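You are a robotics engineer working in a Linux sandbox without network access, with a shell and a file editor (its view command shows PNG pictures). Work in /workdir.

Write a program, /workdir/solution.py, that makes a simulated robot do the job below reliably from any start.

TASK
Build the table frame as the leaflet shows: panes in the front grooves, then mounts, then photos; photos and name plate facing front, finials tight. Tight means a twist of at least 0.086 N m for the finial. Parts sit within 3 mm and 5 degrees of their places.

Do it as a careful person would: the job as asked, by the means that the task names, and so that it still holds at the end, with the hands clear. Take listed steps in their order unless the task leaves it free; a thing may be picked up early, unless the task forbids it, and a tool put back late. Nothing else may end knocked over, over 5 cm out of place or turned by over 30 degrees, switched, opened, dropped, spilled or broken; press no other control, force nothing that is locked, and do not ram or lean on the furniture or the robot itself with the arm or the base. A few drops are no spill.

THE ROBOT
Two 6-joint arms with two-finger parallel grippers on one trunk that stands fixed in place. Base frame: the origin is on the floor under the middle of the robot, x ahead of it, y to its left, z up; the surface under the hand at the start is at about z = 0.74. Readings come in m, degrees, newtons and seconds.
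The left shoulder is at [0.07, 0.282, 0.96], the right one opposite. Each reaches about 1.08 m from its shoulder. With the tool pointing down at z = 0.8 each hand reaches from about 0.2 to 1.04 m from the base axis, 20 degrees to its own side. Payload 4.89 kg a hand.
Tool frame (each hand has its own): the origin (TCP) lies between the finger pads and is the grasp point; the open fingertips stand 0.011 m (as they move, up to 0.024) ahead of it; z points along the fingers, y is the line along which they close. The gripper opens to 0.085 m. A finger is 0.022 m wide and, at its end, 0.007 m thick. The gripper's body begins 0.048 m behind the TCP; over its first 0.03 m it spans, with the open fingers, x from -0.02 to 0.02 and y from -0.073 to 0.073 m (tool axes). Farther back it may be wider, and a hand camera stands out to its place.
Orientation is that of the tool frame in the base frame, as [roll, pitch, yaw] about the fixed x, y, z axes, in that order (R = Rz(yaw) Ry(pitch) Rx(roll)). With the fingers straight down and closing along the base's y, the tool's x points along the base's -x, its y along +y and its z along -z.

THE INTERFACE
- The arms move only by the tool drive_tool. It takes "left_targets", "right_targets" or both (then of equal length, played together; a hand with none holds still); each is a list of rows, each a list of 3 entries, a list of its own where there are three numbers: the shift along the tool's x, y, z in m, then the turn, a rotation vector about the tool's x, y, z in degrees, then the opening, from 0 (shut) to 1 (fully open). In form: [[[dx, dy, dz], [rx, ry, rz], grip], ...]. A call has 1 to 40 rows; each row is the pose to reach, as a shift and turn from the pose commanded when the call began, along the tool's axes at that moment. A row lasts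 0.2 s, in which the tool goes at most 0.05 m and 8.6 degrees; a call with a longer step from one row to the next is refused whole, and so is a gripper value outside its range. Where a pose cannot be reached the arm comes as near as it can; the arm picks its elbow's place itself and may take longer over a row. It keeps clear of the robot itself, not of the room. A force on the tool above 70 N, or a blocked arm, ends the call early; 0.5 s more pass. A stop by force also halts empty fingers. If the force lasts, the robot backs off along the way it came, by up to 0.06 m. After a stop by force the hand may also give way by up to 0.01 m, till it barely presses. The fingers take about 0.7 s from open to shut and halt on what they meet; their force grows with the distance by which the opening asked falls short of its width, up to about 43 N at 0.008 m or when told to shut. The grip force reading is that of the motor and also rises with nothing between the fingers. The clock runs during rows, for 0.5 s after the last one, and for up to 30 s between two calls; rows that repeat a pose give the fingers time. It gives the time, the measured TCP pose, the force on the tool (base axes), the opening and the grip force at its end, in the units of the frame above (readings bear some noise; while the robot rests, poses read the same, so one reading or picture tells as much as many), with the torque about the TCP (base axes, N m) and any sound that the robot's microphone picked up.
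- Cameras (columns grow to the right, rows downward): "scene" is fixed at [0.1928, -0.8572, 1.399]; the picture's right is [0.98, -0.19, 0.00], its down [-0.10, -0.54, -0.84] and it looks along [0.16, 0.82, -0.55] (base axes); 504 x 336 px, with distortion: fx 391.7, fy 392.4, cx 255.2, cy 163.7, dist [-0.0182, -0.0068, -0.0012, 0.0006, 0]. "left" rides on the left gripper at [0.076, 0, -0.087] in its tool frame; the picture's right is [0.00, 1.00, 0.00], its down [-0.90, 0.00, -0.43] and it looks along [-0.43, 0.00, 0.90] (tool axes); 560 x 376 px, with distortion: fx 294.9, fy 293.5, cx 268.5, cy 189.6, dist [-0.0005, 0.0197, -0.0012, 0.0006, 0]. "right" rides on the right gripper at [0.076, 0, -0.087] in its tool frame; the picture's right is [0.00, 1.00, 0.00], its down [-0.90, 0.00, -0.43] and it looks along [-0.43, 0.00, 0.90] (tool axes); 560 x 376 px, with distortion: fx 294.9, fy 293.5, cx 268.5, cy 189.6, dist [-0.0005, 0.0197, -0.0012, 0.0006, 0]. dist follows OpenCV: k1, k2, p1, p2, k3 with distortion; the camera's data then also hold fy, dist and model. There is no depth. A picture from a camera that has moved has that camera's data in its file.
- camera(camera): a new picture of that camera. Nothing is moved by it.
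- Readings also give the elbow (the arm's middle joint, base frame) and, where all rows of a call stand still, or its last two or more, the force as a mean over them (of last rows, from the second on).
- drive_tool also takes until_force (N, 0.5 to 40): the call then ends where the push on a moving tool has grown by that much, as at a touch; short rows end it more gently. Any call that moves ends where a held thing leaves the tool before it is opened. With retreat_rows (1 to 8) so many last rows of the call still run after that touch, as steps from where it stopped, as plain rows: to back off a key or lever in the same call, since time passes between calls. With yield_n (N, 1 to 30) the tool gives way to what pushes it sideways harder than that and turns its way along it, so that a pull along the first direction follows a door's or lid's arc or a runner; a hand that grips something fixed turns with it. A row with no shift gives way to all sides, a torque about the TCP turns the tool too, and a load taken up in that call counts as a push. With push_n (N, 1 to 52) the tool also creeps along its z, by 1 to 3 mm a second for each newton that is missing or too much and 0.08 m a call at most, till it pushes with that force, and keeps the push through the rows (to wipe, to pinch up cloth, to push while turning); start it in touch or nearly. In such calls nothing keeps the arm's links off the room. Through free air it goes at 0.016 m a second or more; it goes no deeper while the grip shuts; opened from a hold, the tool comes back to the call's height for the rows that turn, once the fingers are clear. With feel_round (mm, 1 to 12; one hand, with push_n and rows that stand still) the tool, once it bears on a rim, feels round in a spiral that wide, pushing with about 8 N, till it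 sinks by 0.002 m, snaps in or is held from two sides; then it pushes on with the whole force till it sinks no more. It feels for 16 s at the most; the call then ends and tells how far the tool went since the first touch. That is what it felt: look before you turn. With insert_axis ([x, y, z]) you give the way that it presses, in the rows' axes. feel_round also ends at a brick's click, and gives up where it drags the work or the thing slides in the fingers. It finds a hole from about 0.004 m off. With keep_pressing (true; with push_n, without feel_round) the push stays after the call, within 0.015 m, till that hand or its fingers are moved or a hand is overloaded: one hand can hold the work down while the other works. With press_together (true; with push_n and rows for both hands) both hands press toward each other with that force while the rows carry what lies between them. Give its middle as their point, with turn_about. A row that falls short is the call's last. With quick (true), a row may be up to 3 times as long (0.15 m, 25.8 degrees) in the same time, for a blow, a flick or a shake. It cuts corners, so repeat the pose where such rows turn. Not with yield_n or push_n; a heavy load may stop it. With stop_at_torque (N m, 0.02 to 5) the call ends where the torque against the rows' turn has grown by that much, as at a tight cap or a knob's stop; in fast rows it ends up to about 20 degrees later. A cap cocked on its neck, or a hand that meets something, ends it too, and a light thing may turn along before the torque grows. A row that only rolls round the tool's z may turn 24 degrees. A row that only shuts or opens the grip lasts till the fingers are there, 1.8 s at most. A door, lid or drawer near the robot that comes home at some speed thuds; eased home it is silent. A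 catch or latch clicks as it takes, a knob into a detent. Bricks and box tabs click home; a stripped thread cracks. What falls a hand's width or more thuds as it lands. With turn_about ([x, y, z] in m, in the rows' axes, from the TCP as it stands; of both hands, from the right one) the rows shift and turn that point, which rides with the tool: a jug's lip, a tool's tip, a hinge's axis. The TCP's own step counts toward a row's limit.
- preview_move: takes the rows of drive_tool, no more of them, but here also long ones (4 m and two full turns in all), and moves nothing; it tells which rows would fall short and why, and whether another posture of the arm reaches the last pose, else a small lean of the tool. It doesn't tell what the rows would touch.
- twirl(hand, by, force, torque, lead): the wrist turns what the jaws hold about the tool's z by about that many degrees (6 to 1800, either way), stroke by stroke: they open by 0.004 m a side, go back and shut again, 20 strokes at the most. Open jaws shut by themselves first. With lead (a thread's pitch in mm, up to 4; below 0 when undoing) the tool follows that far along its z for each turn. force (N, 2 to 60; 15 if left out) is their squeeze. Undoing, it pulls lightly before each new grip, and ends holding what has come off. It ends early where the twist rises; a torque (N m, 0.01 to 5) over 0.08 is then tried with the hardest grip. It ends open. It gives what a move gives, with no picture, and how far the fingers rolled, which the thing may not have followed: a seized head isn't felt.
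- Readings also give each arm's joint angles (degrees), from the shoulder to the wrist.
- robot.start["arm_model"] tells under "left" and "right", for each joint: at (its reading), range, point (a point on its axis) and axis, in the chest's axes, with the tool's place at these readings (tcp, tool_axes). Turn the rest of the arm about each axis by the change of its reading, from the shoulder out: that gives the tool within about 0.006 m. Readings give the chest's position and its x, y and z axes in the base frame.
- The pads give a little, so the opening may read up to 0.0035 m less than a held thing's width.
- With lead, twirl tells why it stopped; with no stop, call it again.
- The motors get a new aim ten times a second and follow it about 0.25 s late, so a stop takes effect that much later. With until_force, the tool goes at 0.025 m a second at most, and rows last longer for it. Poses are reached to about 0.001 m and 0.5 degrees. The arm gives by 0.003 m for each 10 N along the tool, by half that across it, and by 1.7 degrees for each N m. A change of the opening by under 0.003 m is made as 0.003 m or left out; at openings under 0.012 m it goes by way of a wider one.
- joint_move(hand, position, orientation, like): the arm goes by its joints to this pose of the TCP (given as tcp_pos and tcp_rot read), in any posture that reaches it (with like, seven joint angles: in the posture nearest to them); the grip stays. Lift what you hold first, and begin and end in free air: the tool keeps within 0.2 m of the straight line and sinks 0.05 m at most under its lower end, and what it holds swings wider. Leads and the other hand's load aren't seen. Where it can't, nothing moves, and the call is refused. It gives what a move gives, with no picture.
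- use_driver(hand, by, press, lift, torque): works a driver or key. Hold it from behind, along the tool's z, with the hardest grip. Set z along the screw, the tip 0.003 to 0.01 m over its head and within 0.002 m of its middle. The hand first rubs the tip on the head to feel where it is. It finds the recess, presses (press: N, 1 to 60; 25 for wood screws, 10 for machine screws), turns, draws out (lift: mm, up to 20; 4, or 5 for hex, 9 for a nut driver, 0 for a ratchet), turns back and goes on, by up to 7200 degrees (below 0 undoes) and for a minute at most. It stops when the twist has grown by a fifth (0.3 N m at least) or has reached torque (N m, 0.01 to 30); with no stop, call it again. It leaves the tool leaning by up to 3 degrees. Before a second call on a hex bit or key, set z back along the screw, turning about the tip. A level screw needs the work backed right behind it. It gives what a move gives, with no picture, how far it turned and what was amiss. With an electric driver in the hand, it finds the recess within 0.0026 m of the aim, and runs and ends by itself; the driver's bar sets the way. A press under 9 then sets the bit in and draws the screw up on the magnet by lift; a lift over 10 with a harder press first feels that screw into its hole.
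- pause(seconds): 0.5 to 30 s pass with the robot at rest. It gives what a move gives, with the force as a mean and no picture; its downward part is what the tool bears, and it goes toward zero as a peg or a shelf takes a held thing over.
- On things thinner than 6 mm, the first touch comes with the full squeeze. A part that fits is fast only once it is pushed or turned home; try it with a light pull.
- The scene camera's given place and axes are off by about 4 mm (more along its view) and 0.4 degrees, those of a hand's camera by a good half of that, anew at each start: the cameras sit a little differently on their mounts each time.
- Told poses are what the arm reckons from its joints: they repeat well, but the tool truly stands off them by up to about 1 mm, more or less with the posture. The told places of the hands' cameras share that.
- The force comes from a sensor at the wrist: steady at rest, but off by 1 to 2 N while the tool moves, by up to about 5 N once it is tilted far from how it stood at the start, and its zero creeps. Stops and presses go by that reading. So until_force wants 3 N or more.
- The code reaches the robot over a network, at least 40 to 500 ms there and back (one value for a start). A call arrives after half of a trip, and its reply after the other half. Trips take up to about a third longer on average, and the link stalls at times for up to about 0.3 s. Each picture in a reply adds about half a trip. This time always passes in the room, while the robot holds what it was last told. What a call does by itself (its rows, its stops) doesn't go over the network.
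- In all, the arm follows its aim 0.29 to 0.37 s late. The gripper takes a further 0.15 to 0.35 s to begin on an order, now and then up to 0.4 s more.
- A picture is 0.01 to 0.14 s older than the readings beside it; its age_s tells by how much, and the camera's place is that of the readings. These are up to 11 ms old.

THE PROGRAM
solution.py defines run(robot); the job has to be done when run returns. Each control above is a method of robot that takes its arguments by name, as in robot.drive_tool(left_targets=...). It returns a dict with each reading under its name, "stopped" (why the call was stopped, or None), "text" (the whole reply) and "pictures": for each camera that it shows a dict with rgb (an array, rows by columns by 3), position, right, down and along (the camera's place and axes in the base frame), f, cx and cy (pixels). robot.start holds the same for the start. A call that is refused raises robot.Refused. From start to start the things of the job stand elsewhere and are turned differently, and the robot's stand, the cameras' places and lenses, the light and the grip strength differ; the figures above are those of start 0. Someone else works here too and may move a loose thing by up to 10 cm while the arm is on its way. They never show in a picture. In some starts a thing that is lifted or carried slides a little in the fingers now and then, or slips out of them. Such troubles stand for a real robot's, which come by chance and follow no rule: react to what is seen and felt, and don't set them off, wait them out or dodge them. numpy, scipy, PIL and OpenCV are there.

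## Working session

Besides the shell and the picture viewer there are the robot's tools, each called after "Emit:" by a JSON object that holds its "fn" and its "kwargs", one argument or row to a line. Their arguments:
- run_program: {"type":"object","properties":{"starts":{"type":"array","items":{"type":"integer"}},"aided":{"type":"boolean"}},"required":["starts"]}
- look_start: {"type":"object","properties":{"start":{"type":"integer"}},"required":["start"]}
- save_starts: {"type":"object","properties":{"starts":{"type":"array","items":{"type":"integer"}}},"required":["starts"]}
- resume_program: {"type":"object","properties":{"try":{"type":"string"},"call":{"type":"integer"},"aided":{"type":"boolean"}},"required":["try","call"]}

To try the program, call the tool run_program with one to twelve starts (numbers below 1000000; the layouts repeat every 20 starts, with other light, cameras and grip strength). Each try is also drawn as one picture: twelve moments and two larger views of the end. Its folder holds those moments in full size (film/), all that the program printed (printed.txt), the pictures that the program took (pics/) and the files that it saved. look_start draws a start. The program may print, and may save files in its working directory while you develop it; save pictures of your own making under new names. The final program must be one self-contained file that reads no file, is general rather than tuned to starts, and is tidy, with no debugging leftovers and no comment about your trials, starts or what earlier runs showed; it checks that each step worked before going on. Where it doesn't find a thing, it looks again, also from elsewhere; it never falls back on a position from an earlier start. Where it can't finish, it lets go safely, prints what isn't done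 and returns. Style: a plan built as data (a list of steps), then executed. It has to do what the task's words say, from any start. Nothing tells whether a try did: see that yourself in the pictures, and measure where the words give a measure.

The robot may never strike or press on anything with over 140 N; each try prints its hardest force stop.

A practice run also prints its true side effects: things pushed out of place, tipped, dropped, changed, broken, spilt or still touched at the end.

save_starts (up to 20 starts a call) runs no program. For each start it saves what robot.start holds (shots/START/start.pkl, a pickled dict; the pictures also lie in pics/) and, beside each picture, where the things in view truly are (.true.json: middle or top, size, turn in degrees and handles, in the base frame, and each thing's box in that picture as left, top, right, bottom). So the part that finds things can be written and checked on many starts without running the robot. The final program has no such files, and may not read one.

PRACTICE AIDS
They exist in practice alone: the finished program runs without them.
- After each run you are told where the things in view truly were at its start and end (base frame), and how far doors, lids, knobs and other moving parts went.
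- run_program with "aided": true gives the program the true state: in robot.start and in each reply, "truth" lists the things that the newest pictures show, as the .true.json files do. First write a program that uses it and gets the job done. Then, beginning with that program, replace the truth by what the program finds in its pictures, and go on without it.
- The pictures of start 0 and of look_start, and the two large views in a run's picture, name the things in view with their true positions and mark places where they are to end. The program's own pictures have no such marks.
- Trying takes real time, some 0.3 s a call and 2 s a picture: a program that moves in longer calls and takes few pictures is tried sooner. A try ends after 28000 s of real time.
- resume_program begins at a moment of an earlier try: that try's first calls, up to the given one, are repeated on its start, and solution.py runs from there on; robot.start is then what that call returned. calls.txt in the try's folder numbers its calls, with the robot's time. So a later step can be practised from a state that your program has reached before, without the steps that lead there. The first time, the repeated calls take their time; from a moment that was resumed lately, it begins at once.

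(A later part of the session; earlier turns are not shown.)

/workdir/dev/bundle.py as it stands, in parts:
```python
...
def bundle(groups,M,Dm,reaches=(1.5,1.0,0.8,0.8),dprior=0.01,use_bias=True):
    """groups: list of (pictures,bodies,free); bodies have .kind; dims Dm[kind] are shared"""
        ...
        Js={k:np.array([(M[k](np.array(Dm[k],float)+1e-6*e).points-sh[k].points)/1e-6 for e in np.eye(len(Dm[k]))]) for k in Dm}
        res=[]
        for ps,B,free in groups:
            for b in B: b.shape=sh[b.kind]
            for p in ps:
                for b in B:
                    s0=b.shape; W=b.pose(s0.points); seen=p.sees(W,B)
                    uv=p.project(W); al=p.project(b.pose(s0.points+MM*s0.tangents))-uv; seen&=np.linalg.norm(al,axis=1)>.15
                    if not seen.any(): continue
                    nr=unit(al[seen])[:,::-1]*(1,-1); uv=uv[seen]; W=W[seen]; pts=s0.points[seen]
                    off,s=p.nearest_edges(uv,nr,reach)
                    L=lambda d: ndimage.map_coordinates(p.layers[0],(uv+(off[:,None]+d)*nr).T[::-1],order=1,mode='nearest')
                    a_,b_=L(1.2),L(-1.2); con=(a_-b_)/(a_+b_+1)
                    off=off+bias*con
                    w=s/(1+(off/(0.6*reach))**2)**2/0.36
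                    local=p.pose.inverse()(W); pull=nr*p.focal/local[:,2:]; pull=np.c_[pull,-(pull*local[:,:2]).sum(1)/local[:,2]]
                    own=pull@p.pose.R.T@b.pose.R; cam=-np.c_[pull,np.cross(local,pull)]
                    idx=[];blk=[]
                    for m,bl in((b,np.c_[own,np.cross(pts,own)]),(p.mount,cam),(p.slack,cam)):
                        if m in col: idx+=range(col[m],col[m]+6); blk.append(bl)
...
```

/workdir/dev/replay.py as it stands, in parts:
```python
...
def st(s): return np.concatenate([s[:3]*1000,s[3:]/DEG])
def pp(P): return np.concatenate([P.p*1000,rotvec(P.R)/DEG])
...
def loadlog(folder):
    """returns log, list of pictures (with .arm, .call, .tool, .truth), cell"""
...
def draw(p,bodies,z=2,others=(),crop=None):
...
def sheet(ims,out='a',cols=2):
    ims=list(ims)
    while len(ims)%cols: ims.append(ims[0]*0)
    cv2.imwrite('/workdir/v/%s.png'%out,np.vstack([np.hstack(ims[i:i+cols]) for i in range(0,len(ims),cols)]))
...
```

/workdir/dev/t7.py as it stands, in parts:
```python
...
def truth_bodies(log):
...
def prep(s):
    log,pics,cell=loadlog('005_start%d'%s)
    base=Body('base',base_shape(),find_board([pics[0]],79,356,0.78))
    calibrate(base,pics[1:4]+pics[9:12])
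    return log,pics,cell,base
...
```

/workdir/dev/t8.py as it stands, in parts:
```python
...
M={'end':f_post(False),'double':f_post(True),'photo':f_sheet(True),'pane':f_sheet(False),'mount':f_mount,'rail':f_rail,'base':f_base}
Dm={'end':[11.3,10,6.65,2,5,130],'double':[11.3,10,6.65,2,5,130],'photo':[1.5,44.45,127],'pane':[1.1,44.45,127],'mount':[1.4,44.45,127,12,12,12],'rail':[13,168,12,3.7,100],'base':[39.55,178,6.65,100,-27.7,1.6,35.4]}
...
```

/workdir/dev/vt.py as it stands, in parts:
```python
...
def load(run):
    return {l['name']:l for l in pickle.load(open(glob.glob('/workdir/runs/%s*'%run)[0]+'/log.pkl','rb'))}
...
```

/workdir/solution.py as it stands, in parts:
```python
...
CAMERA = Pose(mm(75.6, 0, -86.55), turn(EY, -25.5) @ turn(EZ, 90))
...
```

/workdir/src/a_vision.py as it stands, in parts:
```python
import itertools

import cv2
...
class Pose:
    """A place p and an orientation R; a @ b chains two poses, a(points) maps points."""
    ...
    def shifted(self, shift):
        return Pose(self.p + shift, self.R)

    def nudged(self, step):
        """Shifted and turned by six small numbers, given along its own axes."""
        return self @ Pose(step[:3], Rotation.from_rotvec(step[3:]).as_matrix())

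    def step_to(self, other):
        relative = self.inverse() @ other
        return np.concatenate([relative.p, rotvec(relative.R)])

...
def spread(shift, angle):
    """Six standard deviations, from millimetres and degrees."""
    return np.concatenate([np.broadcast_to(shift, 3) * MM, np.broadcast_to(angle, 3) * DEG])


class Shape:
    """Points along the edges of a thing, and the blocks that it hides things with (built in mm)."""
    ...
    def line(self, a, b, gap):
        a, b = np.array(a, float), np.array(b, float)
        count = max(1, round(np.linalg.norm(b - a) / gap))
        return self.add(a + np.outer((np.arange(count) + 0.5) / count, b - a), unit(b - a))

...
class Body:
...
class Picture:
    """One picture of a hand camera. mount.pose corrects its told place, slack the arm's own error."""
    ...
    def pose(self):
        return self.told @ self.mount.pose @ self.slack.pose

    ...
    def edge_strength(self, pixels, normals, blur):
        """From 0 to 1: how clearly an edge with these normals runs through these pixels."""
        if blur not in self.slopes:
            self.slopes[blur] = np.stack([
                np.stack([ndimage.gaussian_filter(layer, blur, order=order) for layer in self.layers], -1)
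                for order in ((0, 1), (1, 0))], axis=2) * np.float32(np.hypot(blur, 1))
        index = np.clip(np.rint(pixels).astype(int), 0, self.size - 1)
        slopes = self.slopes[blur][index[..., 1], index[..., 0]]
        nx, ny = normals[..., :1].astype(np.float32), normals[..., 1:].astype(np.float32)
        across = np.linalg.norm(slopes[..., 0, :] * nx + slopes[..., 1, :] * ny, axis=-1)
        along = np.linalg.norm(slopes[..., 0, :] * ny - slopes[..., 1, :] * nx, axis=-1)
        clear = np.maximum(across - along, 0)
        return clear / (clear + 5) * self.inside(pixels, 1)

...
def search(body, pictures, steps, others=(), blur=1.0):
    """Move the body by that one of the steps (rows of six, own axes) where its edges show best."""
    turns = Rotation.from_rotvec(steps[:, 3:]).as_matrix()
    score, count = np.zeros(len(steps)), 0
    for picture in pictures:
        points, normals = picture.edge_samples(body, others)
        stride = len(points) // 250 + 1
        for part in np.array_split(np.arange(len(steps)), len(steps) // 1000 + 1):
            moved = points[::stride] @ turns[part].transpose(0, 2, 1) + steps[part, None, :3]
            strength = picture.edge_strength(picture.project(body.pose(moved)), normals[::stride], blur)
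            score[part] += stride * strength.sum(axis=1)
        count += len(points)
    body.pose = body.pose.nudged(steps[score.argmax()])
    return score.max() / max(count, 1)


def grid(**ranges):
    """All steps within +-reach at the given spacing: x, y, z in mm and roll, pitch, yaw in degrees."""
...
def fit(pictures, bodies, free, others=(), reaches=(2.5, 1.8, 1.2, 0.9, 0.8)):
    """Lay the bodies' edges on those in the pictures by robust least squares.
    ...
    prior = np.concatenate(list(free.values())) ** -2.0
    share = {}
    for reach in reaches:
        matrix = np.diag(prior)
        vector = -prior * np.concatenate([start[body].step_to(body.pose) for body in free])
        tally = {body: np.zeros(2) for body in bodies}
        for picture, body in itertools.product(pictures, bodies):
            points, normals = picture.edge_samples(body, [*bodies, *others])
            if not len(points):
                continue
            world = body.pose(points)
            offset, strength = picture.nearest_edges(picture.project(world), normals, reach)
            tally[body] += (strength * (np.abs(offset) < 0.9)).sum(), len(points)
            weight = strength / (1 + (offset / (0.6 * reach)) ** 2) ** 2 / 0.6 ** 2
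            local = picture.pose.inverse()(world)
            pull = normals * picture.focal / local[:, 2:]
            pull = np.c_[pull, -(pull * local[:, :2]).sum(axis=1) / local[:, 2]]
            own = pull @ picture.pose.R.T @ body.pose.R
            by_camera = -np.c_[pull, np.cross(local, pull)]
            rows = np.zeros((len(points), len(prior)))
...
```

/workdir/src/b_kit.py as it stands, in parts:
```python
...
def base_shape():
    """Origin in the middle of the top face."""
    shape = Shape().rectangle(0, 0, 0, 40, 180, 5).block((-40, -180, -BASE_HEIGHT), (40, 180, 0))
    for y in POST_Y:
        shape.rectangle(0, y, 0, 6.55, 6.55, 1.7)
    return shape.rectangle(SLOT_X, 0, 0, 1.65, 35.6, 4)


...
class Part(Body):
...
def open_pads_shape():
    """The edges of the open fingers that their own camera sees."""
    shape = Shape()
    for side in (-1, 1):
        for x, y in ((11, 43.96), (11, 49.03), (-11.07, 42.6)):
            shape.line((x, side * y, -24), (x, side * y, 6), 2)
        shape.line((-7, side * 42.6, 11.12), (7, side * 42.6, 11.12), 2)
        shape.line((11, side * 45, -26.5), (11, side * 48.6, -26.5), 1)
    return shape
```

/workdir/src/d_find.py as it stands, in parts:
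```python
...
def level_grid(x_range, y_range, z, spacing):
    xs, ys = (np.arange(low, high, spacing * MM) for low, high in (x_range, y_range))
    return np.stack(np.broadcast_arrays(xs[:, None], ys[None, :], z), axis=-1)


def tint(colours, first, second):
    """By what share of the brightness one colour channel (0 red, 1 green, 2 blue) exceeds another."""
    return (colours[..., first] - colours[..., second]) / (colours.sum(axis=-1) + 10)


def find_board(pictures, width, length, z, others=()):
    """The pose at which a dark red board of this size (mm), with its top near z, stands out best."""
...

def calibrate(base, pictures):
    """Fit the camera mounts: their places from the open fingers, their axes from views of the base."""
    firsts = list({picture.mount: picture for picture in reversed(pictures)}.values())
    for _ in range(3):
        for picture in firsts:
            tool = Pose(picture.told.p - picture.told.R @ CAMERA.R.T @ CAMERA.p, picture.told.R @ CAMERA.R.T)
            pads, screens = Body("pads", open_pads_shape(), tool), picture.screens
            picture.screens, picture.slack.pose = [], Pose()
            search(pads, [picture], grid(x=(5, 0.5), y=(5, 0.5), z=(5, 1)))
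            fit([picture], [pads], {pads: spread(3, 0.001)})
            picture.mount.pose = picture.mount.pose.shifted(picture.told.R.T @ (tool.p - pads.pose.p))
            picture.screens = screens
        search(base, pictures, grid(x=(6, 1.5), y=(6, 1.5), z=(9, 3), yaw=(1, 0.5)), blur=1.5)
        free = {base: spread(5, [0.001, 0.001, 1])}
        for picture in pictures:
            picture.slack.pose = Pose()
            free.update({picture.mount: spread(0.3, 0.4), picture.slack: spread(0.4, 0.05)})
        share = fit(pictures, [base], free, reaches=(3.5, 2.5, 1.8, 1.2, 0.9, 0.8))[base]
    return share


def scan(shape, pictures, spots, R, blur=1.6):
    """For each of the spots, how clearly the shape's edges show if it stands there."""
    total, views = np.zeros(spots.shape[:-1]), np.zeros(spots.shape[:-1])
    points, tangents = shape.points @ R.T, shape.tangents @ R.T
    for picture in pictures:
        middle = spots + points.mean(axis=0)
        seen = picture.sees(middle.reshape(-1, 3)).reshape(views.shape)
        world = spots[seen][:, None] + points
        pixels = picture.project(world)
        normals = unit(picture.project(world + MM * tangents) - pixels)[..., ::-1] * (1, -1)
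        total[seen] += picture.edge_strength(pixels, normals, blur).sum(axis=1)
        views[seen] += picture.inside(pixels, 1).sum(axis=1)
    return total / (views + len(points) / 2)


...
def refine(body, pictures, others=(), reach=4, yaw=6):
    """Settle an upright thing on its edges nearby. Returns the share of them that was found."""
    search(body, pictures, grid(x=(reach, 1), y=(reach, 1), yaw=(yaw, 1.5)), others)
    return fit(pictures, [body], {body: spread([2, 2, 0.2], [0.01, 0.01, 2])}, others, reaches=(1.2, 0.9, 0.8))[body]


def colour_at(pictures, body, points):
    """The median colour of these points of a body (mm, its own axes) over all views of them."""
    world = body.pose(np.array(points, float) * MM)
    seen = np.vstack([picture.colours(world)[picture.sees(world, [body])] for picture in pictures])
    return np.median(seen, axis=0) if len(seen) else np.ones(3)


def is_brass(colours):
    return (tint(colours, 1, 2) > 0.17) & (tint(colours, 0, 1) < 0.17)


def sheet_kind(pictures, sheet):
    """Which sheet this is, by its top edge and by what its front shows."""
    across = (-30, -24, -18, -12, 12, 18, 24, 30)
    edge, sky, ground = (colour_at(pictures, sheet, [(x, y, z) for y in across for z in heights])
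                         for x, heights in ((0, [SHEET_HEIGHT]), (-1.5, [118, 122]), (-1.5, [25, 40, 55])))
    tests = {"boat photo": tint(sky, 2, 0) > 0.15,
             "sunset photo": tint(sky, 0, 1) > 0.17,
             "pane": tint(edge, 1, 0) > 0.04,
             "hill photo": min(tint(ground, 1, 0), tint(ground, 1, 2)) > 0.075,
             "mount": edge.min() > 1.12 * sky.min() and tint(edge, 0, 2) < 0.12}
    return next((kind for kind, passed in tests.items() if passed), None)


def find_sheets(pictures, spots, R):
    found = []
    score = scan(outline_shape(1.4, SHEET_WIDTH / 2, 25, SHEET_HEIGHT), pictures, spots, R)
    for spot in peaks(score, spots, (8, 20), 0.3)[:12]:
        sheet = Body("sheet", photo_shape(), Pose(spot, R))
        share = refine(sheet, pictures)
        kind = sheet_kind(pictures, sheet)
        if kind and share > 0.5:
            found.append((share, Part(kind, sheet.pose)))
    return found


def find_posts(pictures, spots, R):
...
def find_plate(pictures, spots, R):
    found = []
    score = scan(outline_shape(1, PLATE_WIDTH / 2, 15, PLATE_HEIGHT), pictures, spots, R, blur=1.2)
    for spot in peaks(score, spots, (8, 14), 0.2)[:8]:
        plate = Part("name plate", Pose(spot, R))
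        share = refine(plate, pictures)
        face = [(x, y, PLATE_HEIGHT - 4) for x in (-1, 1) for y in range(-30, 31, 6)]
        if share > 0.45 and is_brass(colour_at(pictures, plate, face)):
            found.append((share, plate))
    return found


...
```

View /workdir/v/a.png

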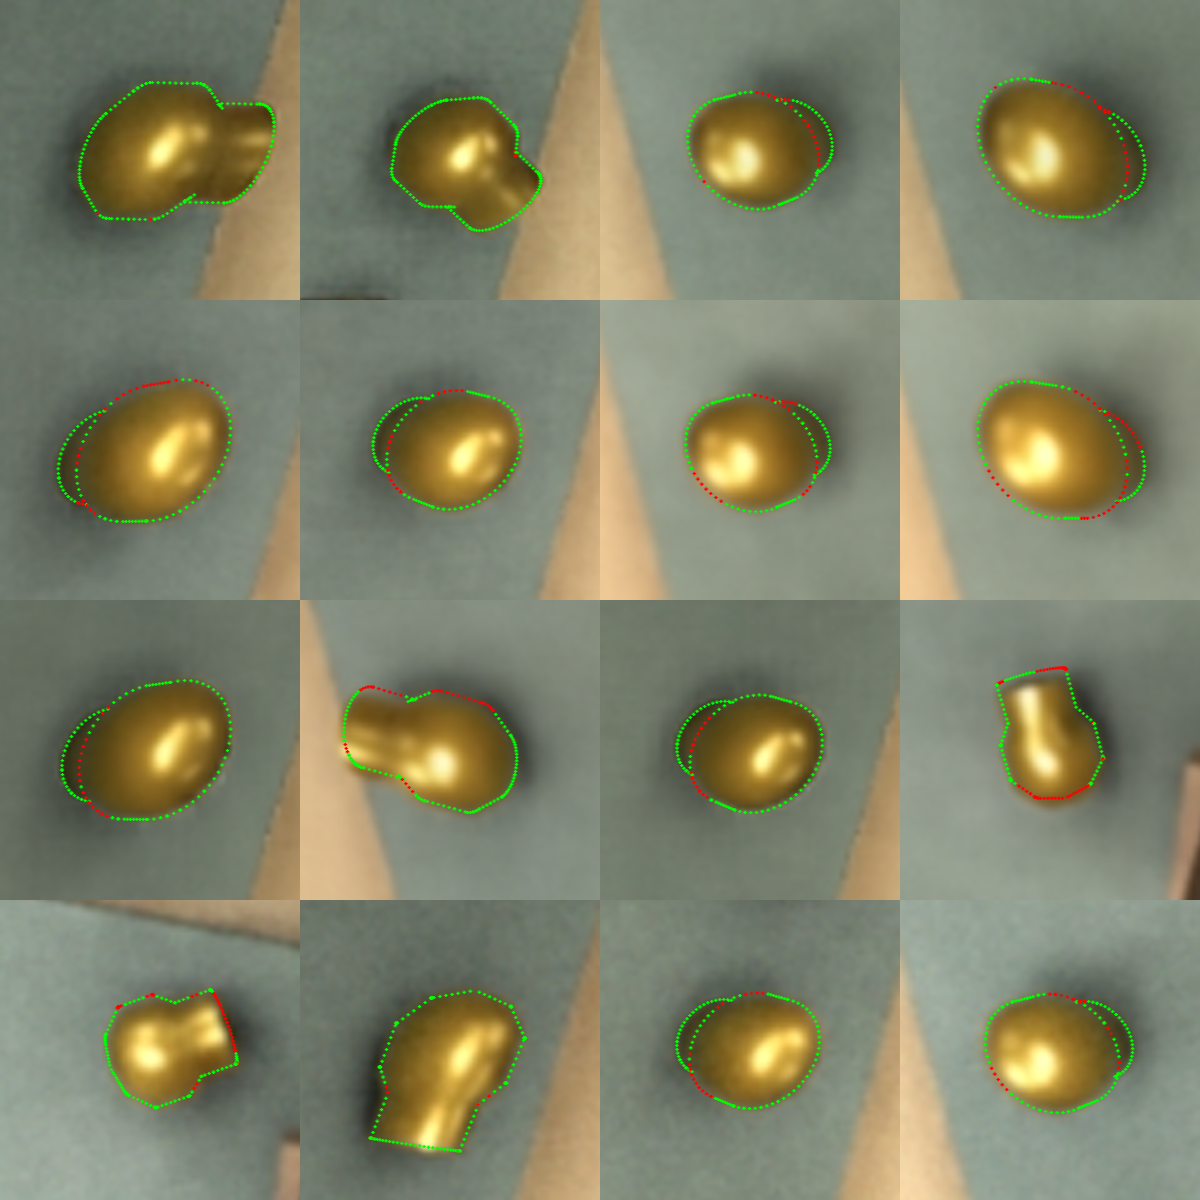

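```bash
cd /workdir/dev; cat > t13.py <<'E'
from t7 import *
for s in range(0,20,3):
    d=pickle.load(open('/workdir/shots/%d/start.pkl'%s,'rb'))
    for h in('left','right'):
        T=Pose(d[h+'_tcp_pos'],Rotation.from_euler('xyz',d[h+'_tcp_rot'],degrees=True).as_matrix())
        p=Picture(d['pictures'][h],Body('',None,Pose()))
        print(s,h,st((T@CAMERA).step_to(p.told)),p.focal,p.centre,p.dist[:2],p.size)
for s in (0,2,4,11):
    log,pics,cell,base=prep(s); B=truth_bodies(log); x,y,z=base.pose.p
    for k in (0,8):
        ps=pics[k:k+8]; print(s,k,'mat',colour_at(ps[:4],base,[(x_,y_,-30) for x_ in(60,80,100) for y_ in range(-150,151,30)]),'base',colour_at(ps[:4],base,[(20,y_,0) for y_ in range(-150,151,30)]),'white',np.percentile(ps[0].rgb.reshape(-1,3),98,axis=0))
        for b in B:
            if 'mount' in b.name and (b.pose.p[1]>y)==(k==8): refine(b,ps[4:]);print('    mount',[colour_at(ps[4:],b,[(x_,y_,z_) for y_ in range(-30,31,6)]) for x_,z_ in((0,127),(-1.5,120))])
            if 'plate' in b.name: print('    plate',refine(b,ps),[colour_at(ps,b,[(x_,y_,z_) for y_ in range(-30,31,6)]) for x_,z_ in((0,30),(-1,26),(1,26))])
E
python3 t13.py
```

```text
0 left [-0.5  -0.13  0.85  0.02 -0.09  0.08] [294.9 293.5] [268.5 189.6] [-0.    0.02] [560 376]
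0 right [ 0.62 -0.44  0.1  -0.06 -0.1   0.05] [294.9 293.5] [268.5 189.6] [-0.    0.02] [560 376]
3 left [ 0.3  -0.    0.94  0.06  0.03  0.08] [294.9 293.5] [268.5 189.6] [-0.    0.02] [560 376]
3 right [ 0.3  -0.74 -0.08  0.05  0.02  0.05] [294.9 293.5] [268.5 189.6] [-0.    0.02] [560 376]
6 left [ 0.4  -0.46  0.72  0.04  0.02  0.01] [294.9 293.5] [268.5 189.6] [-0.    0.02] [560 376]
6 right [-0.1  -0.65 -0.26  0.05  0.04  0.07] [294.9 293.5] [268.5 189.6] [-0.    0.02] [560 376]
9 left [ 0.4  -0.01  0.72  0.03 -0.07  0.02] [294.9 293.5] [268.5 189.6] [-0.    0.02] [560 376]
9 right [-0.07 -0.34  0.01  0.03 -0.06  0.05] [294.9 293.5] [268.5 189.6] [-0.    0.02] [560 376]
12 left [-0.43  0.13  0.89 -0.03  0.05  0.02] [294.9 293.5] [268.5 189.6] [-0.    0.02] [560 376]
12 right [ 0.5  -0.29 -0.08 -0.08  0.06  0.05] [294.9 293.5] [268.5 189.6] [-0.    0.02] [560 376]
15 left [-0.3  -1.4   0.38  0.01  0.07  0.09] [294.9 293.5] [268.5 189.6] [-0.    0.02] [560 376]
15 right [-0.4   0.03  0.4   0.01  0.08  0.11] [294.9 293.5] [268.5 189.6] [-0.    0.02] [560 376]
18 left [ 0.4  -0.49  0.45  0.04  0.03  0.09] [294.9 293.5] [268.5 189.6] [-0.    0.02] [560 376]
18 right [-0.3  -0.3  -0.31  0.05  0.06  0.06] [294.9 293.5] [268.5 189.6] [-0.    0.02] [560 376]
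0 0 mat [122. 136. 120.] base [98.5 76.  61. ] white [194. 192. 180.]
    mount [array([235., 231., 215.], dtype=float32), array([151., 146., 129.], dtype=float32)]
    plate 0.8670616302898223 [array([208., 185., 107.], dtype=float32), array([108.5,  92.5,  49.5], dtype=float32), array([99., 76., 26.], dtype=float32)]
0 8 mat [131. 143. 126.] base [109.5  86.   69. ] white [225. 220. 203.]
    mount [array([234., 224., 194.], dtype=float32), array([172.5, 163.5, 139. ], dtype=float32)]
    mount [array([217., 213., 194.], dtype=float32), array([171., 163., 137.], dtype=float32)]
    plate 0.7845875283946162 [array([211. , 197.5, 129.5], dtype=float32), array([166., 149.,  85.], dtype=float32), array([145., 130.,  74.], dtype=float32)]
2 0 mat [132.5 143.  127.5] base [111.  81.  67.] white [240. 232. 221.]
    mount [array([255., 255., 248.], dtype=float32), array([200.5, 190.5, 171. ], dtype=float32)]
    plate 0.8633144802517361 [array([212. , 190. , 111.5], dtype=float32), array([139.5, 113. ,  59. ], dtype=float32), array([125.,  88.,  30.], dtype=float32)]
2 8 mat [134. 142. 123.] base [114.5  84.   68. ] white [234. 200. 174.]
    mount [array([206. , 189.5, 155.5], dtype=float32), array([164., 150., 127.], dtype=float32)]
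    mount [array([180., 166., 146.], dtype=float32), array([155.5, 142.5, 119. ], dtype=float32)]
    plate 0.7845002679876942 [array([216. , 188. , 116.5], dtype=float32), array([200.5, 176.5, 106. ], dtype=float32), array([159., 133.,  77.], dtype=float32)]
4 0 mat [125.5 136.  118. ] base [106.5  79.5  61. ] white [211. 204. 188.]
    mount [array([246. , 238.5, 217.5], dtype=float32), array([167., 159., 137.], dtype=float32)]
    plate 0.7810220421980256 [array([224., 190., 107.], dtype=float32), array([181., 152.,  79.], dtype=float32), array([103.,  77.,  23.], dtype=float32)]
4 8 mat [135. 145. 128.] base [110.  81.  68.] white [222. 214. 199.]
    mount [array([226. , 213.5, 183.5], dtype=float32), array([169.5, 158. , 133.5], dtype=float32)]
    mount [array([203., 194., 177.], dtype=float32), array([167., 157., 134.], dtype=float32)]
    plate 0.58139704344358 [array([201., 176., 110.], dtype=float32), array([216., 203., 128.], dtype=float32), array([119.5,  91.5,  40. ], dtype=float32)]
11 0 mat [122. 132. 118.] base [108.   82.   65.5] white [189. 178. 166.]
    mount [array([216.5, 208. , 189.5], dtype=float32), array([158., 151., 131.], dtype=float32)]
    plate 0.8182806820064396 [array([197., 168., 103.], dtype=float32), array([151.5, 123. ,  65.5], dtype=float32), array([121.5,  86. ,  31.5], dtype=float32)]
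11 8 mat [128. 139. 125.] base [110.   85.5  72. ] white [208. 197. 185.]
    mount [array([221.5, 203.5, 172.5], dtype=float32), array([169.5, 160. , 139. ], dtype=float32)]
    mount [array([208., 201., 184.], dtype=float32), array([174., 167., 145.], dtype=float32)]
    plate 0.8004174105058072 [array([232., 215., 140.], dtype=float32), array([187. , 168. ,  99.5], dtype=float32), array([160., 136.,  94.], dtype=float32)]
```

```bash
cd /workdir/dev; cat > t14.py <<'E'
from t8 import *
from bundle import bundle
import copy
Dm.update(mount=[1.4,44.45,127,14,14,14],base=[40,180,6.6,101.2,-28,1.7,35.6]); Dm['rail'][4]=101.2; Dm['end'][5]=Dm['double'][5]=132
def f_pads(d):
    x0,y0,x1,y1,x2,y2,yt,zt,xs,zs,cy=d; s=Shape()
    for k in(-1,1):
        for x,y in((x0,y0),(x1,y1),(x2,y2)): s.line((x,k*y+cy,-24),(x,k*y+cy,6),2.1)
        s.line((-7,k*yt+cy,zt),(7,k*yt+cy,zt),2.1).line((xs,k*45+cy,zs),(xs,k*48.6+cy,zs),1.1)
    return s
G=[];S=[]
for s in (0,2,4,11):
    log,pics,cell,base=prep(s); B=[b for b in truth_bodies(log) if 'plate' not in b.name and 'mount' not in b.name]+[base]
    for b in B: b.kind=[k for k in M if k in b.name][0]; b.shape=M[b.kind](Dm[b.kind])
    base.pose=Pose([*base.pose.p[:2],0.782],base.pose.R)
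    for a in cell.arms.values(): a.m0=a.mount.pose
    ps=[p for p in pics if p.pose.p[2]<1.2]; free={}
    for b in B: free[b]=spread([.2,.2,.01],[.01,.01,.1]) if b.kind!='base' else spread([2,2,.01],[.01,.01,.5])
    for p in ps: p.slack.pose=Pose(); free[p.slack]=spread(.4,.04); free[p.mount]=spread(3,.4)
    G.append((ps,B,free)); S.append(cell)
bundle(G,M,Dm,(2,1.5,1,1,.8,.8),dprior=100)
out=[]
for (ps,B,free),cell in zip(G,S):
    for p in (ps[0],ps[1],ps[7],ps[8]):
        q=copy.copy(p); q.told=CAMERA; q.slack=Body('',None,Pose()); q.screens=[]
        F=Body('',open_pads_shape(),Pose()); search(F,[q],grid(x=(2,.5),y=(2,.5),z=(3,1)))
        sh=fit([q],[F],{F:spread(3,[.001,.001,1])})[F]; print(p.arm.name,pp(p.mount.pose),round(sh,2),pp(F.pose)); out.append(pp(F.pose))
        if len(out)%2==0 and len(out)<9: S.append(draw(q,[F],3,crop=(40,200,500,376)))
print(np.mean(out,0),np.std(out,0)); sheet(S[4:],cols=1)
E
python3 t14.py
```

```text
med 0.369 bias 0.08
med 0.169 bias 0.14
med 0.143 bias 0.16
med 0.137 bias 0.17
med 0.135 bias 0.17
med 0.134 bias 0.17
end [ 11.21   9.9    6.6    1.96   5.01 131.82]
double [ 11.17   9.85   6.63   1.91   4.9  131.86]
photo [  1.5   44.41 126.78]
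pane [  1.5   44.5  126.82]
mount [  1.4   44.45 127.    14.    14.    14.  ]
rail [ 12.88 167.83  11.99   3.86 101.14]
base [ 40.03 179.99   6.6  101.18 -27.92   1.7   35.6 ]
right [-1.26  0.86 -1.09  0.3   0.26 -0.1 ] 0.98 [-0.03  0.21 -0.2   0.    0.   -0.24]
right [-1.26  0.86 -1.09  0.3   0.26 -0.1 ] 0.98 [-0.03  0.21 -0.23  0.    0.   -0.25]
left [ 1.2   2.86 -1.74  0.22  0.01 -0.09] 0.96 [ 0.41  0.34 -0.12  0.   -0.   -0.1 ]
left [ 1.2   2.86 -1.74  0.22  0.01 -0.09] 0.97 [ 0.44  0.36 -0.15 -0.   -0.   -0.08]
right [-0.96 -0.78  1.24  0.11 -0.21  0.23] 0.98 [ 0.16  0.15 -0.09 -0.   -0.    0.15]
right [-0.96 -0.78  1.24  0.11 -0.21  0.23] 0.96 [ 0.17  0.16 -0.1  -0.   -0.    0.16]
left [-0.66 -2.15 -0.16  0.14  0.17 -0.03] 0.94 [ 0.39  0.07  0.14  0.   -0.    0.  ]
left [-0.66 -2.15 -0.16  0.14  0.17 -0.03] 0.95 [ 0.44  0.1   0.09 -0.   -0.    0.04]
right [-0.69 -1.83 -1.05 -0.15  0.06 -0.06] 0.98 [ 0.09  0.12 -0.14  0.    0.   -0.02]
right [-0.69 -1.83 -1.05 -0.15  0.06 -0.06] 0.97 [ 0.1   0.12 -0.18  0.    0.   -0.04]
left [ 0.95 -0.23 -1.8  -0.03  0.15 -0.22] 0.96 [ 0.03 -0.01 -0.55  0.   -0.   -0.5 ]
left [ 0.95 -0.23 -1.8  -0.03  0.15 -0.22] 0.96 [ 0.04  0.01 -0.55  0.   -0.   -0.45]
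right [-0.52 -0.19 -4.95 -0.16  0.01  0.02] 0.96 [ 0.29  0.33 -0.27  0.   -0.    0.08]
right [-0.52 -0.19 -4.95 -0.16  0.01  0.02] 0.97 [ 0.29  0.32 -0.25  0.   -0.    0.04]
left [ 0.56 -0.06  1.24 -0.08  0.32 -0.16] 0.95 [ 0.38 -0.13 -0.31  0.   -0.   -0.02]
left [ 0.56 -0.06  1.24 -0.08  0.32 -0.16] 0.97 [ 0.43 -0.12 -0.41  0.   -0.    0.01]
[ 0.23  0.14 -0.21  0.   -0.   -0.08] [0.17 0.15 0.18 0.   0.   0.19]
```

```bash
cd /workdir; python3 - <<'E'
s=open('src/d_find.py').read()
i=s.index('def calibrate(');j=s.index('def scan(')
s=s[:i]+'''def calibrate(bodies, pictures):
    """Fit the camera mounts to the open fingers in the pictures and to the bodies, seen from several sides."""
    free = {body: spread([3, 3, 3 if body.name == "base" else 0.7], [0.001, 0.001, 1]) for body in bodies}
    for picture in pictures:
        picture.slack.pose = Pose()
        free.update({picture.mount: spread(3, 0.4), picture.slack: spread(0.4, 0.04)})
    views, fingers = [], []
    for i, picture in enumerate({picture.mount: picture for picture in pictures}.values()):
        aside = Pose((0, 10 * i, 10))
        view, pads = copy.copy(picture), Body("pads", open_pads_shape(), aside)
        view.told, view.screens, view.slack = aside @ CAMERA, [], Body("slack", None, Pose())
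        search(pads, [view], grid(x=(6, 0.5), y=(6, 0.5), z=(7, 1)))
        view.mount.pose = view.mount.pose.shifted(CAMERA.R.T @ (aside.p - pads.pose.p))
        pads.pose, free[pads] = aside, spread(0.15, [0.001, 0.001, 0.3])
        views.append(view)
        fingers.append(pads)
    search(bodies[0], pictures, grid(x=(6, 1.5), y=(6, 1.5), z=(9, 3), yaw=(1, 0.5)), blur=1.5)
    reaches = (3.5, 2.5, 1.8, 1.2, 0.9, 0.8) if len(bodies) == 1 else (1.2, 0.9, 0.8)
    return fit(pictures + views, bodies + fingers, free, reaches=reaches)[bodies[0]]


'''+s[j:]
s=s.replace('''    """Which sheet this is, by its top edge and by what its front shows."""''','''    """Which sheet this is, by its top edge and by what its front shows; a mount shows nothing of its own."""''')
s=s.replace('''tint(ground, 1, 2)) > 0.075,
             "mount": edge.min() > 1.12 * sky.min() and tint(edge, 0, 2) < 0.12}
    return next((kind for kind, passed in tests.items() if passed), None)''','''tint(ground, 1, 2)) > 0.075}
    return next((kind for kind, passed in tests.items() if passed), "mount")''')
s=s.replace('''        share = refine(sheet, pictures)
        kind = sheet_kind(pictures, sheet)
        if kind and share > 0.5:
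            found.append((share, Part(kind, sheet.pose)))
    return found''','''        refine(sheet, pictures)
        sheet = Part(sheet_kind(pictures, sheet), sheet.pose)
        found.append((refine(sheet, pictures, reach=2, yaw=0), sheet))
    return [(share, sheet) for share, sheet in found if share > 0.52]''')
s=s.replace("if share > 0.45 and is_brass(colour_at(pictures, plate, face)):","if share > 0.5 and tint(colour_at(pictures, plate, face), 1, 2) > 0.11:")
open('src/d_find.py','w').write(s)
s=open('src/a_vision.py').read()
s=s.replace("import itertools\n","import copy\nimport itertools\nfrom collections import namedtuple\n")
open('src/a_vision.py','w').write(s)
s=open('src/b_kit.py').read()
s=s.replace('''((11, 43.96), (11, 49.03), (-11.07, 42.6))''','''((11.2, 43.96), (11.2, 49.03), (-10.85, 42.6))''').replace("11.12), (7, side * 42.6, 11.12)","10.9), (7, side * 42.6, 10.9)").replace("(11, side * 45, -26.5), (11, side * 48.6, -26.5)","(11.2, side * 45, -26.7), (11.2, side * 48.6, -26.7)")
open('src/b_kit.py','w').write(s)
E
cd dev; cat > t12.py <<'E'
from t7 import *
for s in (0,2,4,11):
    log,pics,cell=loadlog('005_start%d'%s); t=time.time()
    base=Body('base',base_shape(),find_board([pics[0]],80,360,0.78)); close=pics[1:8]+pics[9:16]
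    print(calibrate([base],close),pp(base.pose),[pp(a.mount.pose) for a in cell.arms.values()],time.time()-t)
    x,y,z=base.pose.p; z-=0.03; F=[]
    for side,ps in((-1,pics[4:8]+pics[:1]),(1,pics[12:16]+pics[8:9])):
        spots=level_grid((x-.2,x+.15),sorted((y+side*.17,y+side*.47)),z,2.5)
        f=find_sheets(ps,spots,base.pose.R)+find_posts(ps,spots,base.pose.R); F+=f
        print([(b.name,round(sh,2),int(b.pose.p[0]*1e3),int(b.pose.yaw)) for sh,b in f],time.time()-t)
    print(calibrate([base]+[b for _,b in F],close),pp(base.pose),[pp(a.mount.pose) for a in cell.arms.values()],time.time()-t)
    print(np.array([pp(b.pose)[[0,1,2,5]] for _,b in F]).T)
E
python3 t12.py | sed 's/np.float..//g'
```

```text
0.9433124393880601 [462.08 -50.56 782.1    0.     0.    -0.06] [array([ 0.96,  3.  , -1.64,  0.16, -0.  , -0.02]), array([-1.35,  0.63, -1.24,  0.28,  0.21, -0.07])] 2.730173349380493
[('boat photo', (0.63), 530, 1), ('sunset photo', (0.78), 301, 0), ('hill photo', (0.81), 416, 0), ('mount', (0.77), 561, 0), ('end post', (0.79), 316, 0), ('double post', (0.78), 416, 0)] 7.198885679244995
[('mount', (0.78), 562, 0), ('pane', (0.76), 387, 0), ('mount', (0.72), 562, 0), ('pane', (0.74), 302, 0), ('pane', (0.66), 472, 0), ('end post', (0.78), 317, 0), ('double post', (0.66), 417, 0)] 11.920638799667358
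0.9549852123858377 [461.94 -50.51 781.92   0.     0.    -0.06] [array([ 1.01,  3.21, -1.68,  0.24, -0.01, -0.02]), array([-1.45,  0.74, -1.25,  0.33,  0.23, -0.06])] 14.885095834732056
[[ 531.21  301.76  416.7   561.98  316.83  416.81  562.78  387.55  562.43  302.47  472.52  317.27  417.33]
 [-408.93 -408.39 -422.41 -290.76 -300.24 -300.47  314.23  314.81  194.27  315.01  314.92  199.68  199.61]
 [ 751.54  751.6   751.81  751.54  767.67  767.76  751.86  752.13  752.01  752.08  752.42  768.1   767.98]
 [   1.23   -0.04   -0.08    0.07   -0.06   -0.07    0.09   -0.05   -0.18   -0.08   -0.22   -0.16   -0.15]]
0.9283058191473659 [ 461.84 -100.39  782.23   -0.      0.     -0.  ] [array([-0.69, -1.87, -0.27,  0.15,  0.15, -0.01]), array([-1.14, -0.77,  1.02,  0.11, -0.21,  0.22])] 2.7717535495758057
[('boat photo', (0.77), 531, 0), ('sunset photo', (0.79), 302, 0), ('hill photo', (0.81), 417, 0), ('mount', (0.73), 561, 0), ('end post', (0.81), 317, 0), ('double post', (0.78), 416, 0)] 7.918067455291748
[('mount', (0.68), 563, 0), ('mount', (0.69), 562, 0), ('pane', (0.63), 387, 0), ('pane', (0.71), 302, 0), ('end post', (0.74), 317, 0), ('double post', (0.66), 417, 0)] 12.536335945129395
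0.9434796486607948 [ 461.84 -100.33  782.04   -0.      0.      0.  ] [array([-0.76, -1.76, -0.31,  0.19,  0.17, -0.01]), array([-1.15, -0.72,  1.06,  0.13, -0.21,  0.23])] 15.47789740562439
[[ 532.01  301.92  416.93  561.9   316.9   416.91  562.53  562.08  387.09  302.11  316.97  417.06]
 [-458.46 -458.34 -472.33 -340.42 -350.22 -350.31  264.42  144.57  264.74  264.91  149.79  149.64]
 [ 751.65  751.87  751.83  751.78  767.89  767.85  752.6   752.35  752.34  752.34  768.22  768.05]
 [  -0.      0.02   -0.      0.13    0.01   -0.02    0.78   -0.1     0.02   -0.02   -0.2    -0.19]]
0.9405862673591165 [461.71 -49.64 781.9    0.    -0.     0.04] [array([ 0.98, -0.61, -1.66, -0.06,  0.16, -0.23]), array([-0.72, -1.95, -1.05, -0.16,  0.07, -0.09])] 2.8259425163269043
[('boat photo', (0.78), 532, 0), ('sunset photo', (0.8), 302, 0), ('hill photo', (0.8), 417, 0), ('mount', (0.77), 561, 0), ('end post', (0.83), 316, 0), ('double post', (0.78), 416, 0)] 7.613418817520142
[('mount', (0.76), 561, 0), ('pane', (0.71), 386, 0), ('mount', (0.71), 561, 0), ('pane', (0.71), 301, 0), ('pane', (0.59), 471, 0), ('end post', (0.77), 316, 0), ('double post', (0.64), 416, 0)] 12.666696310043335
0.9521855708891327 [461.63 -49.61 781.68   0.     0.     0.03] [array([ 0.87, -0.4 , -1.69,  0.01,  0.19, -0.21]), array([-0.7 , -1.86, -1.01, -0.12,  0.07, -0.09])] 15.695635080337524
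[[ 532.16  302.06  417.02  562.04  316.91  416.94  561.37  386.63  561.69  301.56  471.77  316.62  416.59]
 [-407.74 -407.9  -421.67 -289.72 -299.75 -299.74  314.97  315.47  195.3   315.36  314.93  200.15  200.2 ]
 [ 751.28  751.45  751.62  751.41  767.56  767.49  752.1   752.06  751.75  751.98  751.82  768.05  767.9 ]
 [   0.04    0.09    0.04    0.1    -0.05   -0.03    0.24    0.08   -0.12    0.11   -0.06   -0.27   -0.17]]
0.9237590325476162 [462.21  -0.22 782.02   0.    -0.    -0.01] [array([ 0.77, -0.03,  1.48, -0.14,  0.28, -0.12]), array([-0.76, -0.21, -4.84, -0.19,  0.  ,  0.03])] 2.8496618270874023
[('boat photo', (0.61), 530, 2), ('sunset photo', (0.71), 302, 0), ('hill photo', (0.77), 417, 0), ('mount', (0.69), 561, 0), ('end post', (0.74), 317, 0), ('double post', (0.7), 417, 0)] 7.702669620513916
[('mount', (0.69), 563, 1), ('mount', (0.64), 563, 0), ('pane', (0.69), 387, 0), ('pane', (0.74), 302, 0), ('pane', (0.55), 472, 0), ('end post', (0.72), 317, 0), ('double post', (0.68), 417, 0)] 12.558883666992188
0.9350456196000789 [462.03  -0.14 781.77   0.    -0.     0.01] [array([ 0.69,  0.25,  1.42, -0.02,  0.3 , -0.14]), array([-0.78, -0.01, -4.85, -0.11,  0.01,  0.03])] 15.615426540374756
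[[ 530.88  302.13  417.14  562.24  317.1   417.14  563.14  562.8   387.25  302.24  472.65  317.09  417.19]
 [-358.32 -358.27 -372.24 -240.3  -250.1  -250.27  364.81  244.57  364.97  365.19  364.41  249.97  249.91]
 [ 751.52  751.67  751.96  751.56  767.78  767.72  751.56  752.11  752.03  751.89  751.29  768.19  767.72]
 [   2.06    0.02   -0.05    0.09   -0.19   -0.12    1.2    -0.59   -0.04   -0.01   -0.11   -0.04   -0.03]]
```

```bash
cd /workdir; python3 - <<'E'
s=open('src/a_vision.py').read()
i=s.index("        if blur not in self.slopes:");j=s.index("        clear = np.maximum(across")
s=s[:i]+'''        if blur not in self.slopes:
            self.slopes[blur] = [np.dstack([ndimage.gaussian_filter(layer, blur, order=order) for layer in self.layers])
                                 * np.float32(np.hypot(blur, 1)) for order in ((0, 1), (1, 0))]
        by_x, by_y = (cv2.remap(slope, np.float32(pixels), None, cv2.INTER_LINEAR) for slope in self.slopes[blur])
        nx, ny = np.float32(normals[..., :1]), np.float32(normals[..., 1:])
        across = np.linalg.norm(by_x * nx + by_y * ny, axis=-1)
        along = np.linalg.norm(by_x * ny - by_y * nx, axis=-1)
'''+s[j:]
s=s.replace('''runs through these pixels."""''','''runs through these pixels (a table of them)."""''')
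s=s.replace('''        stride = len(points) // 250 + 1
''','''        if not len(points):
            continue
        stride = len(points) // 250 + 1
''')
s=s.replace("    body.pose = body.pose.nudged(steps[score.argmax()])\n","    if count:\n        body.pose = body.pose.nudged(steps[score.argmax()])\n")
open('src/a_vision.py','w').write(s)
s=open('src/d_find.py').read()
s=s.replace('''    search(body, pictures, grid(x=(reach, 1), y=(reach, 1), yaw=(yaw, 1.5)), others)
''','''    search(body, pictures, grid(x=(reach, 1), y=(reach, 1), yaw=(yaw, 1.5)), others, blur=1.3)
    search(body, pictures, grid(x=(2, 0.4), y=(1.5, 0.75), yaw=(2.4, 0.6)), others, blur=0.8)
''')
s=s.replace('''        found.append((refine(sheet, pictures, reach=2, yaw=0), sheet))
    return [(share, sheet) for share, sheet in found if share > 0.52]''','''        found.append((refine(sheet, pictures, reach=2, yaw=0), sheet))
    return [(share, sheet) for share, sheet in found if share > (0.52 if sheet.name == "mount" else 0.4)]''')
s=s.replace('''        world = spots[seen][:, None] + points
''','''        if not seen.any():
            continue
        world = spots[seen][:, None] + points
''')
open('src/d_find.py','w').write(s)
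E
cd dev; python3 t12.py | sed 's/np.float..//g' | grep -v '^0.9'
```

```text
[('boat photo', (0.74), 531, 0), ('sunset photo', (0.77), 301, 0), ('hill photo', (0.81), 416, 0), ('mount', (0.77), 561, 0), ('end post', (0.79), 316, 0), ('double post', (0.78), 416, 0)] 7.836699962615967
[('mount', (0.78), 562, 0), ('pane', (0.76), 387, 0), ('mount', (0.72), 562, 0), ('pane', (0.74), 302, 0), ('pane', (0.67), 472, 0), ('end post', (0.78), 317, 0), ('double post', (0.65), 417, 0)] 13.372201442718506
[[ 531.71  301.76  416.65  561.92  316.84  416.77  562.78  387.56  562.53  302.46  472.53  317.27  417.36]
 [-408.73 -408.37 -422.38 -290.77 -300.24 -300.48  314.28  314.86  194.34  315.06  315.06  199.71  199.65]
 [ 751.56  751.59  751.81  751.54  767.65  767.76  751.88  752.13  751.95  752.08  752.44  768.11  767.98]
 [   0.08   -0.05   -0.08    0.04   -0.03   -0.08    0.06   -0.05   -0.23   -0.08   -0.24   -0.15   -0.11]]
[('boat photo', (0.62), 530, 1), ('sunset photo', (0.79), 302, 0), ('hill photo', (0.82), 417, 0), ('mount', (0.74), 561, 0), ('end post', (0.81), 317, 0), ('double post', (0.78), 416, 0)] 8.859320640563965
[('mount', (0.67), 563, 0), ('mount', (0.7), 562, 0), ('pane', (0.64), 387, 0), ('pane', (0.71), 302, 0), ('pane', (0.52), 472, 0), ('end post', (0.75), 317, 0), ('double post', (0.63), 417, 0)] 14.406903505325317
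[[ 531.49  301.9   416.95  562.13  316.88  416.91  562.25  562.08  387.07  302.08  471.63  316.95  417.1 ]
 [-458.67 -458.44 -472.43 -340.43 -350.29 -350.36  264.43  144.66  264.7   264.95  262.81  149.82  149.71]
 [ 751.68  751.86  751.8   751.68  767.91  767.84  752.57  752.18  752.29  752.28  753.28  768.16  768.05]
 [   1.04    0.03   -0.01    0.02    0.01   -0.01    0.38   -0.27    0.02   -0.01    0.03   -0.16   -0.2 ]]
[('boat photo', (0.78), 532, 0), ('sunset photo', (0.8), 302, 0), ('hill photo', (0.79), 417, 0), ('mount', (0.77), 561, 0), ('end post', (0.83), 316, 0), ('double post', (0.78), 416, 0)] 8.127642631530762
[('mount', (0.76), 561, 0), ('pane', (0.71), 386, 0), ('mount', (0.71), 561, 0), ('pane', (0.71), 301, 0), ('pane', (0.6), 471, 0), ('end post', (0.77), 316, 0), ('double post', (0.64), 416, 0)] 14.108524084091187
[[ 532.15  302.06  417.02  562.    316.91  416.93  561.39  386.63  561.69  301.55  471.8   316.61  416.61]
 [-407.73 -407.89 -421.66 -289.71 -299.74 -299.74  314.97  315.45  195.3   315.35  315.2   200.15  200.2 ]
 [ 751.27  751.43  751.61  751.42  767.54  767.47  752.1   752.06  751.74  751.99  751.8   768.05  767.9 ]
 [   0.05    0.09    0.03    0.13   -0.05   -0.04    0.24    0.08   -0.13    0.11   -0.08   -0.24   -0.19]]
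[('boat photo', (0.7), 532, 0), ('sunset photo', (0.72), 302, 0), ('hill photo', (0.77), 417, 0), ('mount', (0.71), 562, 0), ('end post', (0.74), 317, 0), ('double post', (0.7), 417, 0)] 8.489413976669312
[('mount', (0.75), 562, 0), ('mount', (0.72), 562, 0), ('pane', (0.69), 387, 0), ('pane', (0.73), 302, 0), ('pane', (0.58), 472, 0), ('end post', (0.72), 317, 0), ('double post', (0.68), 417, 0)] 14.038114786148071
[[ 532.22  302.    417.07  562.43  317.01  417.09  562.36  562.47  387.32  302.31  472.43  317.15  417.28]
 [-358.51 -358.37 -372.39 -240.41 -250.17 -250.34  364.67  244.79  365.09  365.3   365.55  249.98  249.96]
 [ 751.29  751.72  751.88  751.46  767.77  767.7   751.78  751.7   752.11  751.92  751.75  768.13  767.6 ]
 [   0.07    0.01   -0.05    0.08   -0.21   -0.14    0.1    -0.06   -0.05   -0.01   -0.18   -0.02   -0.09]]
```

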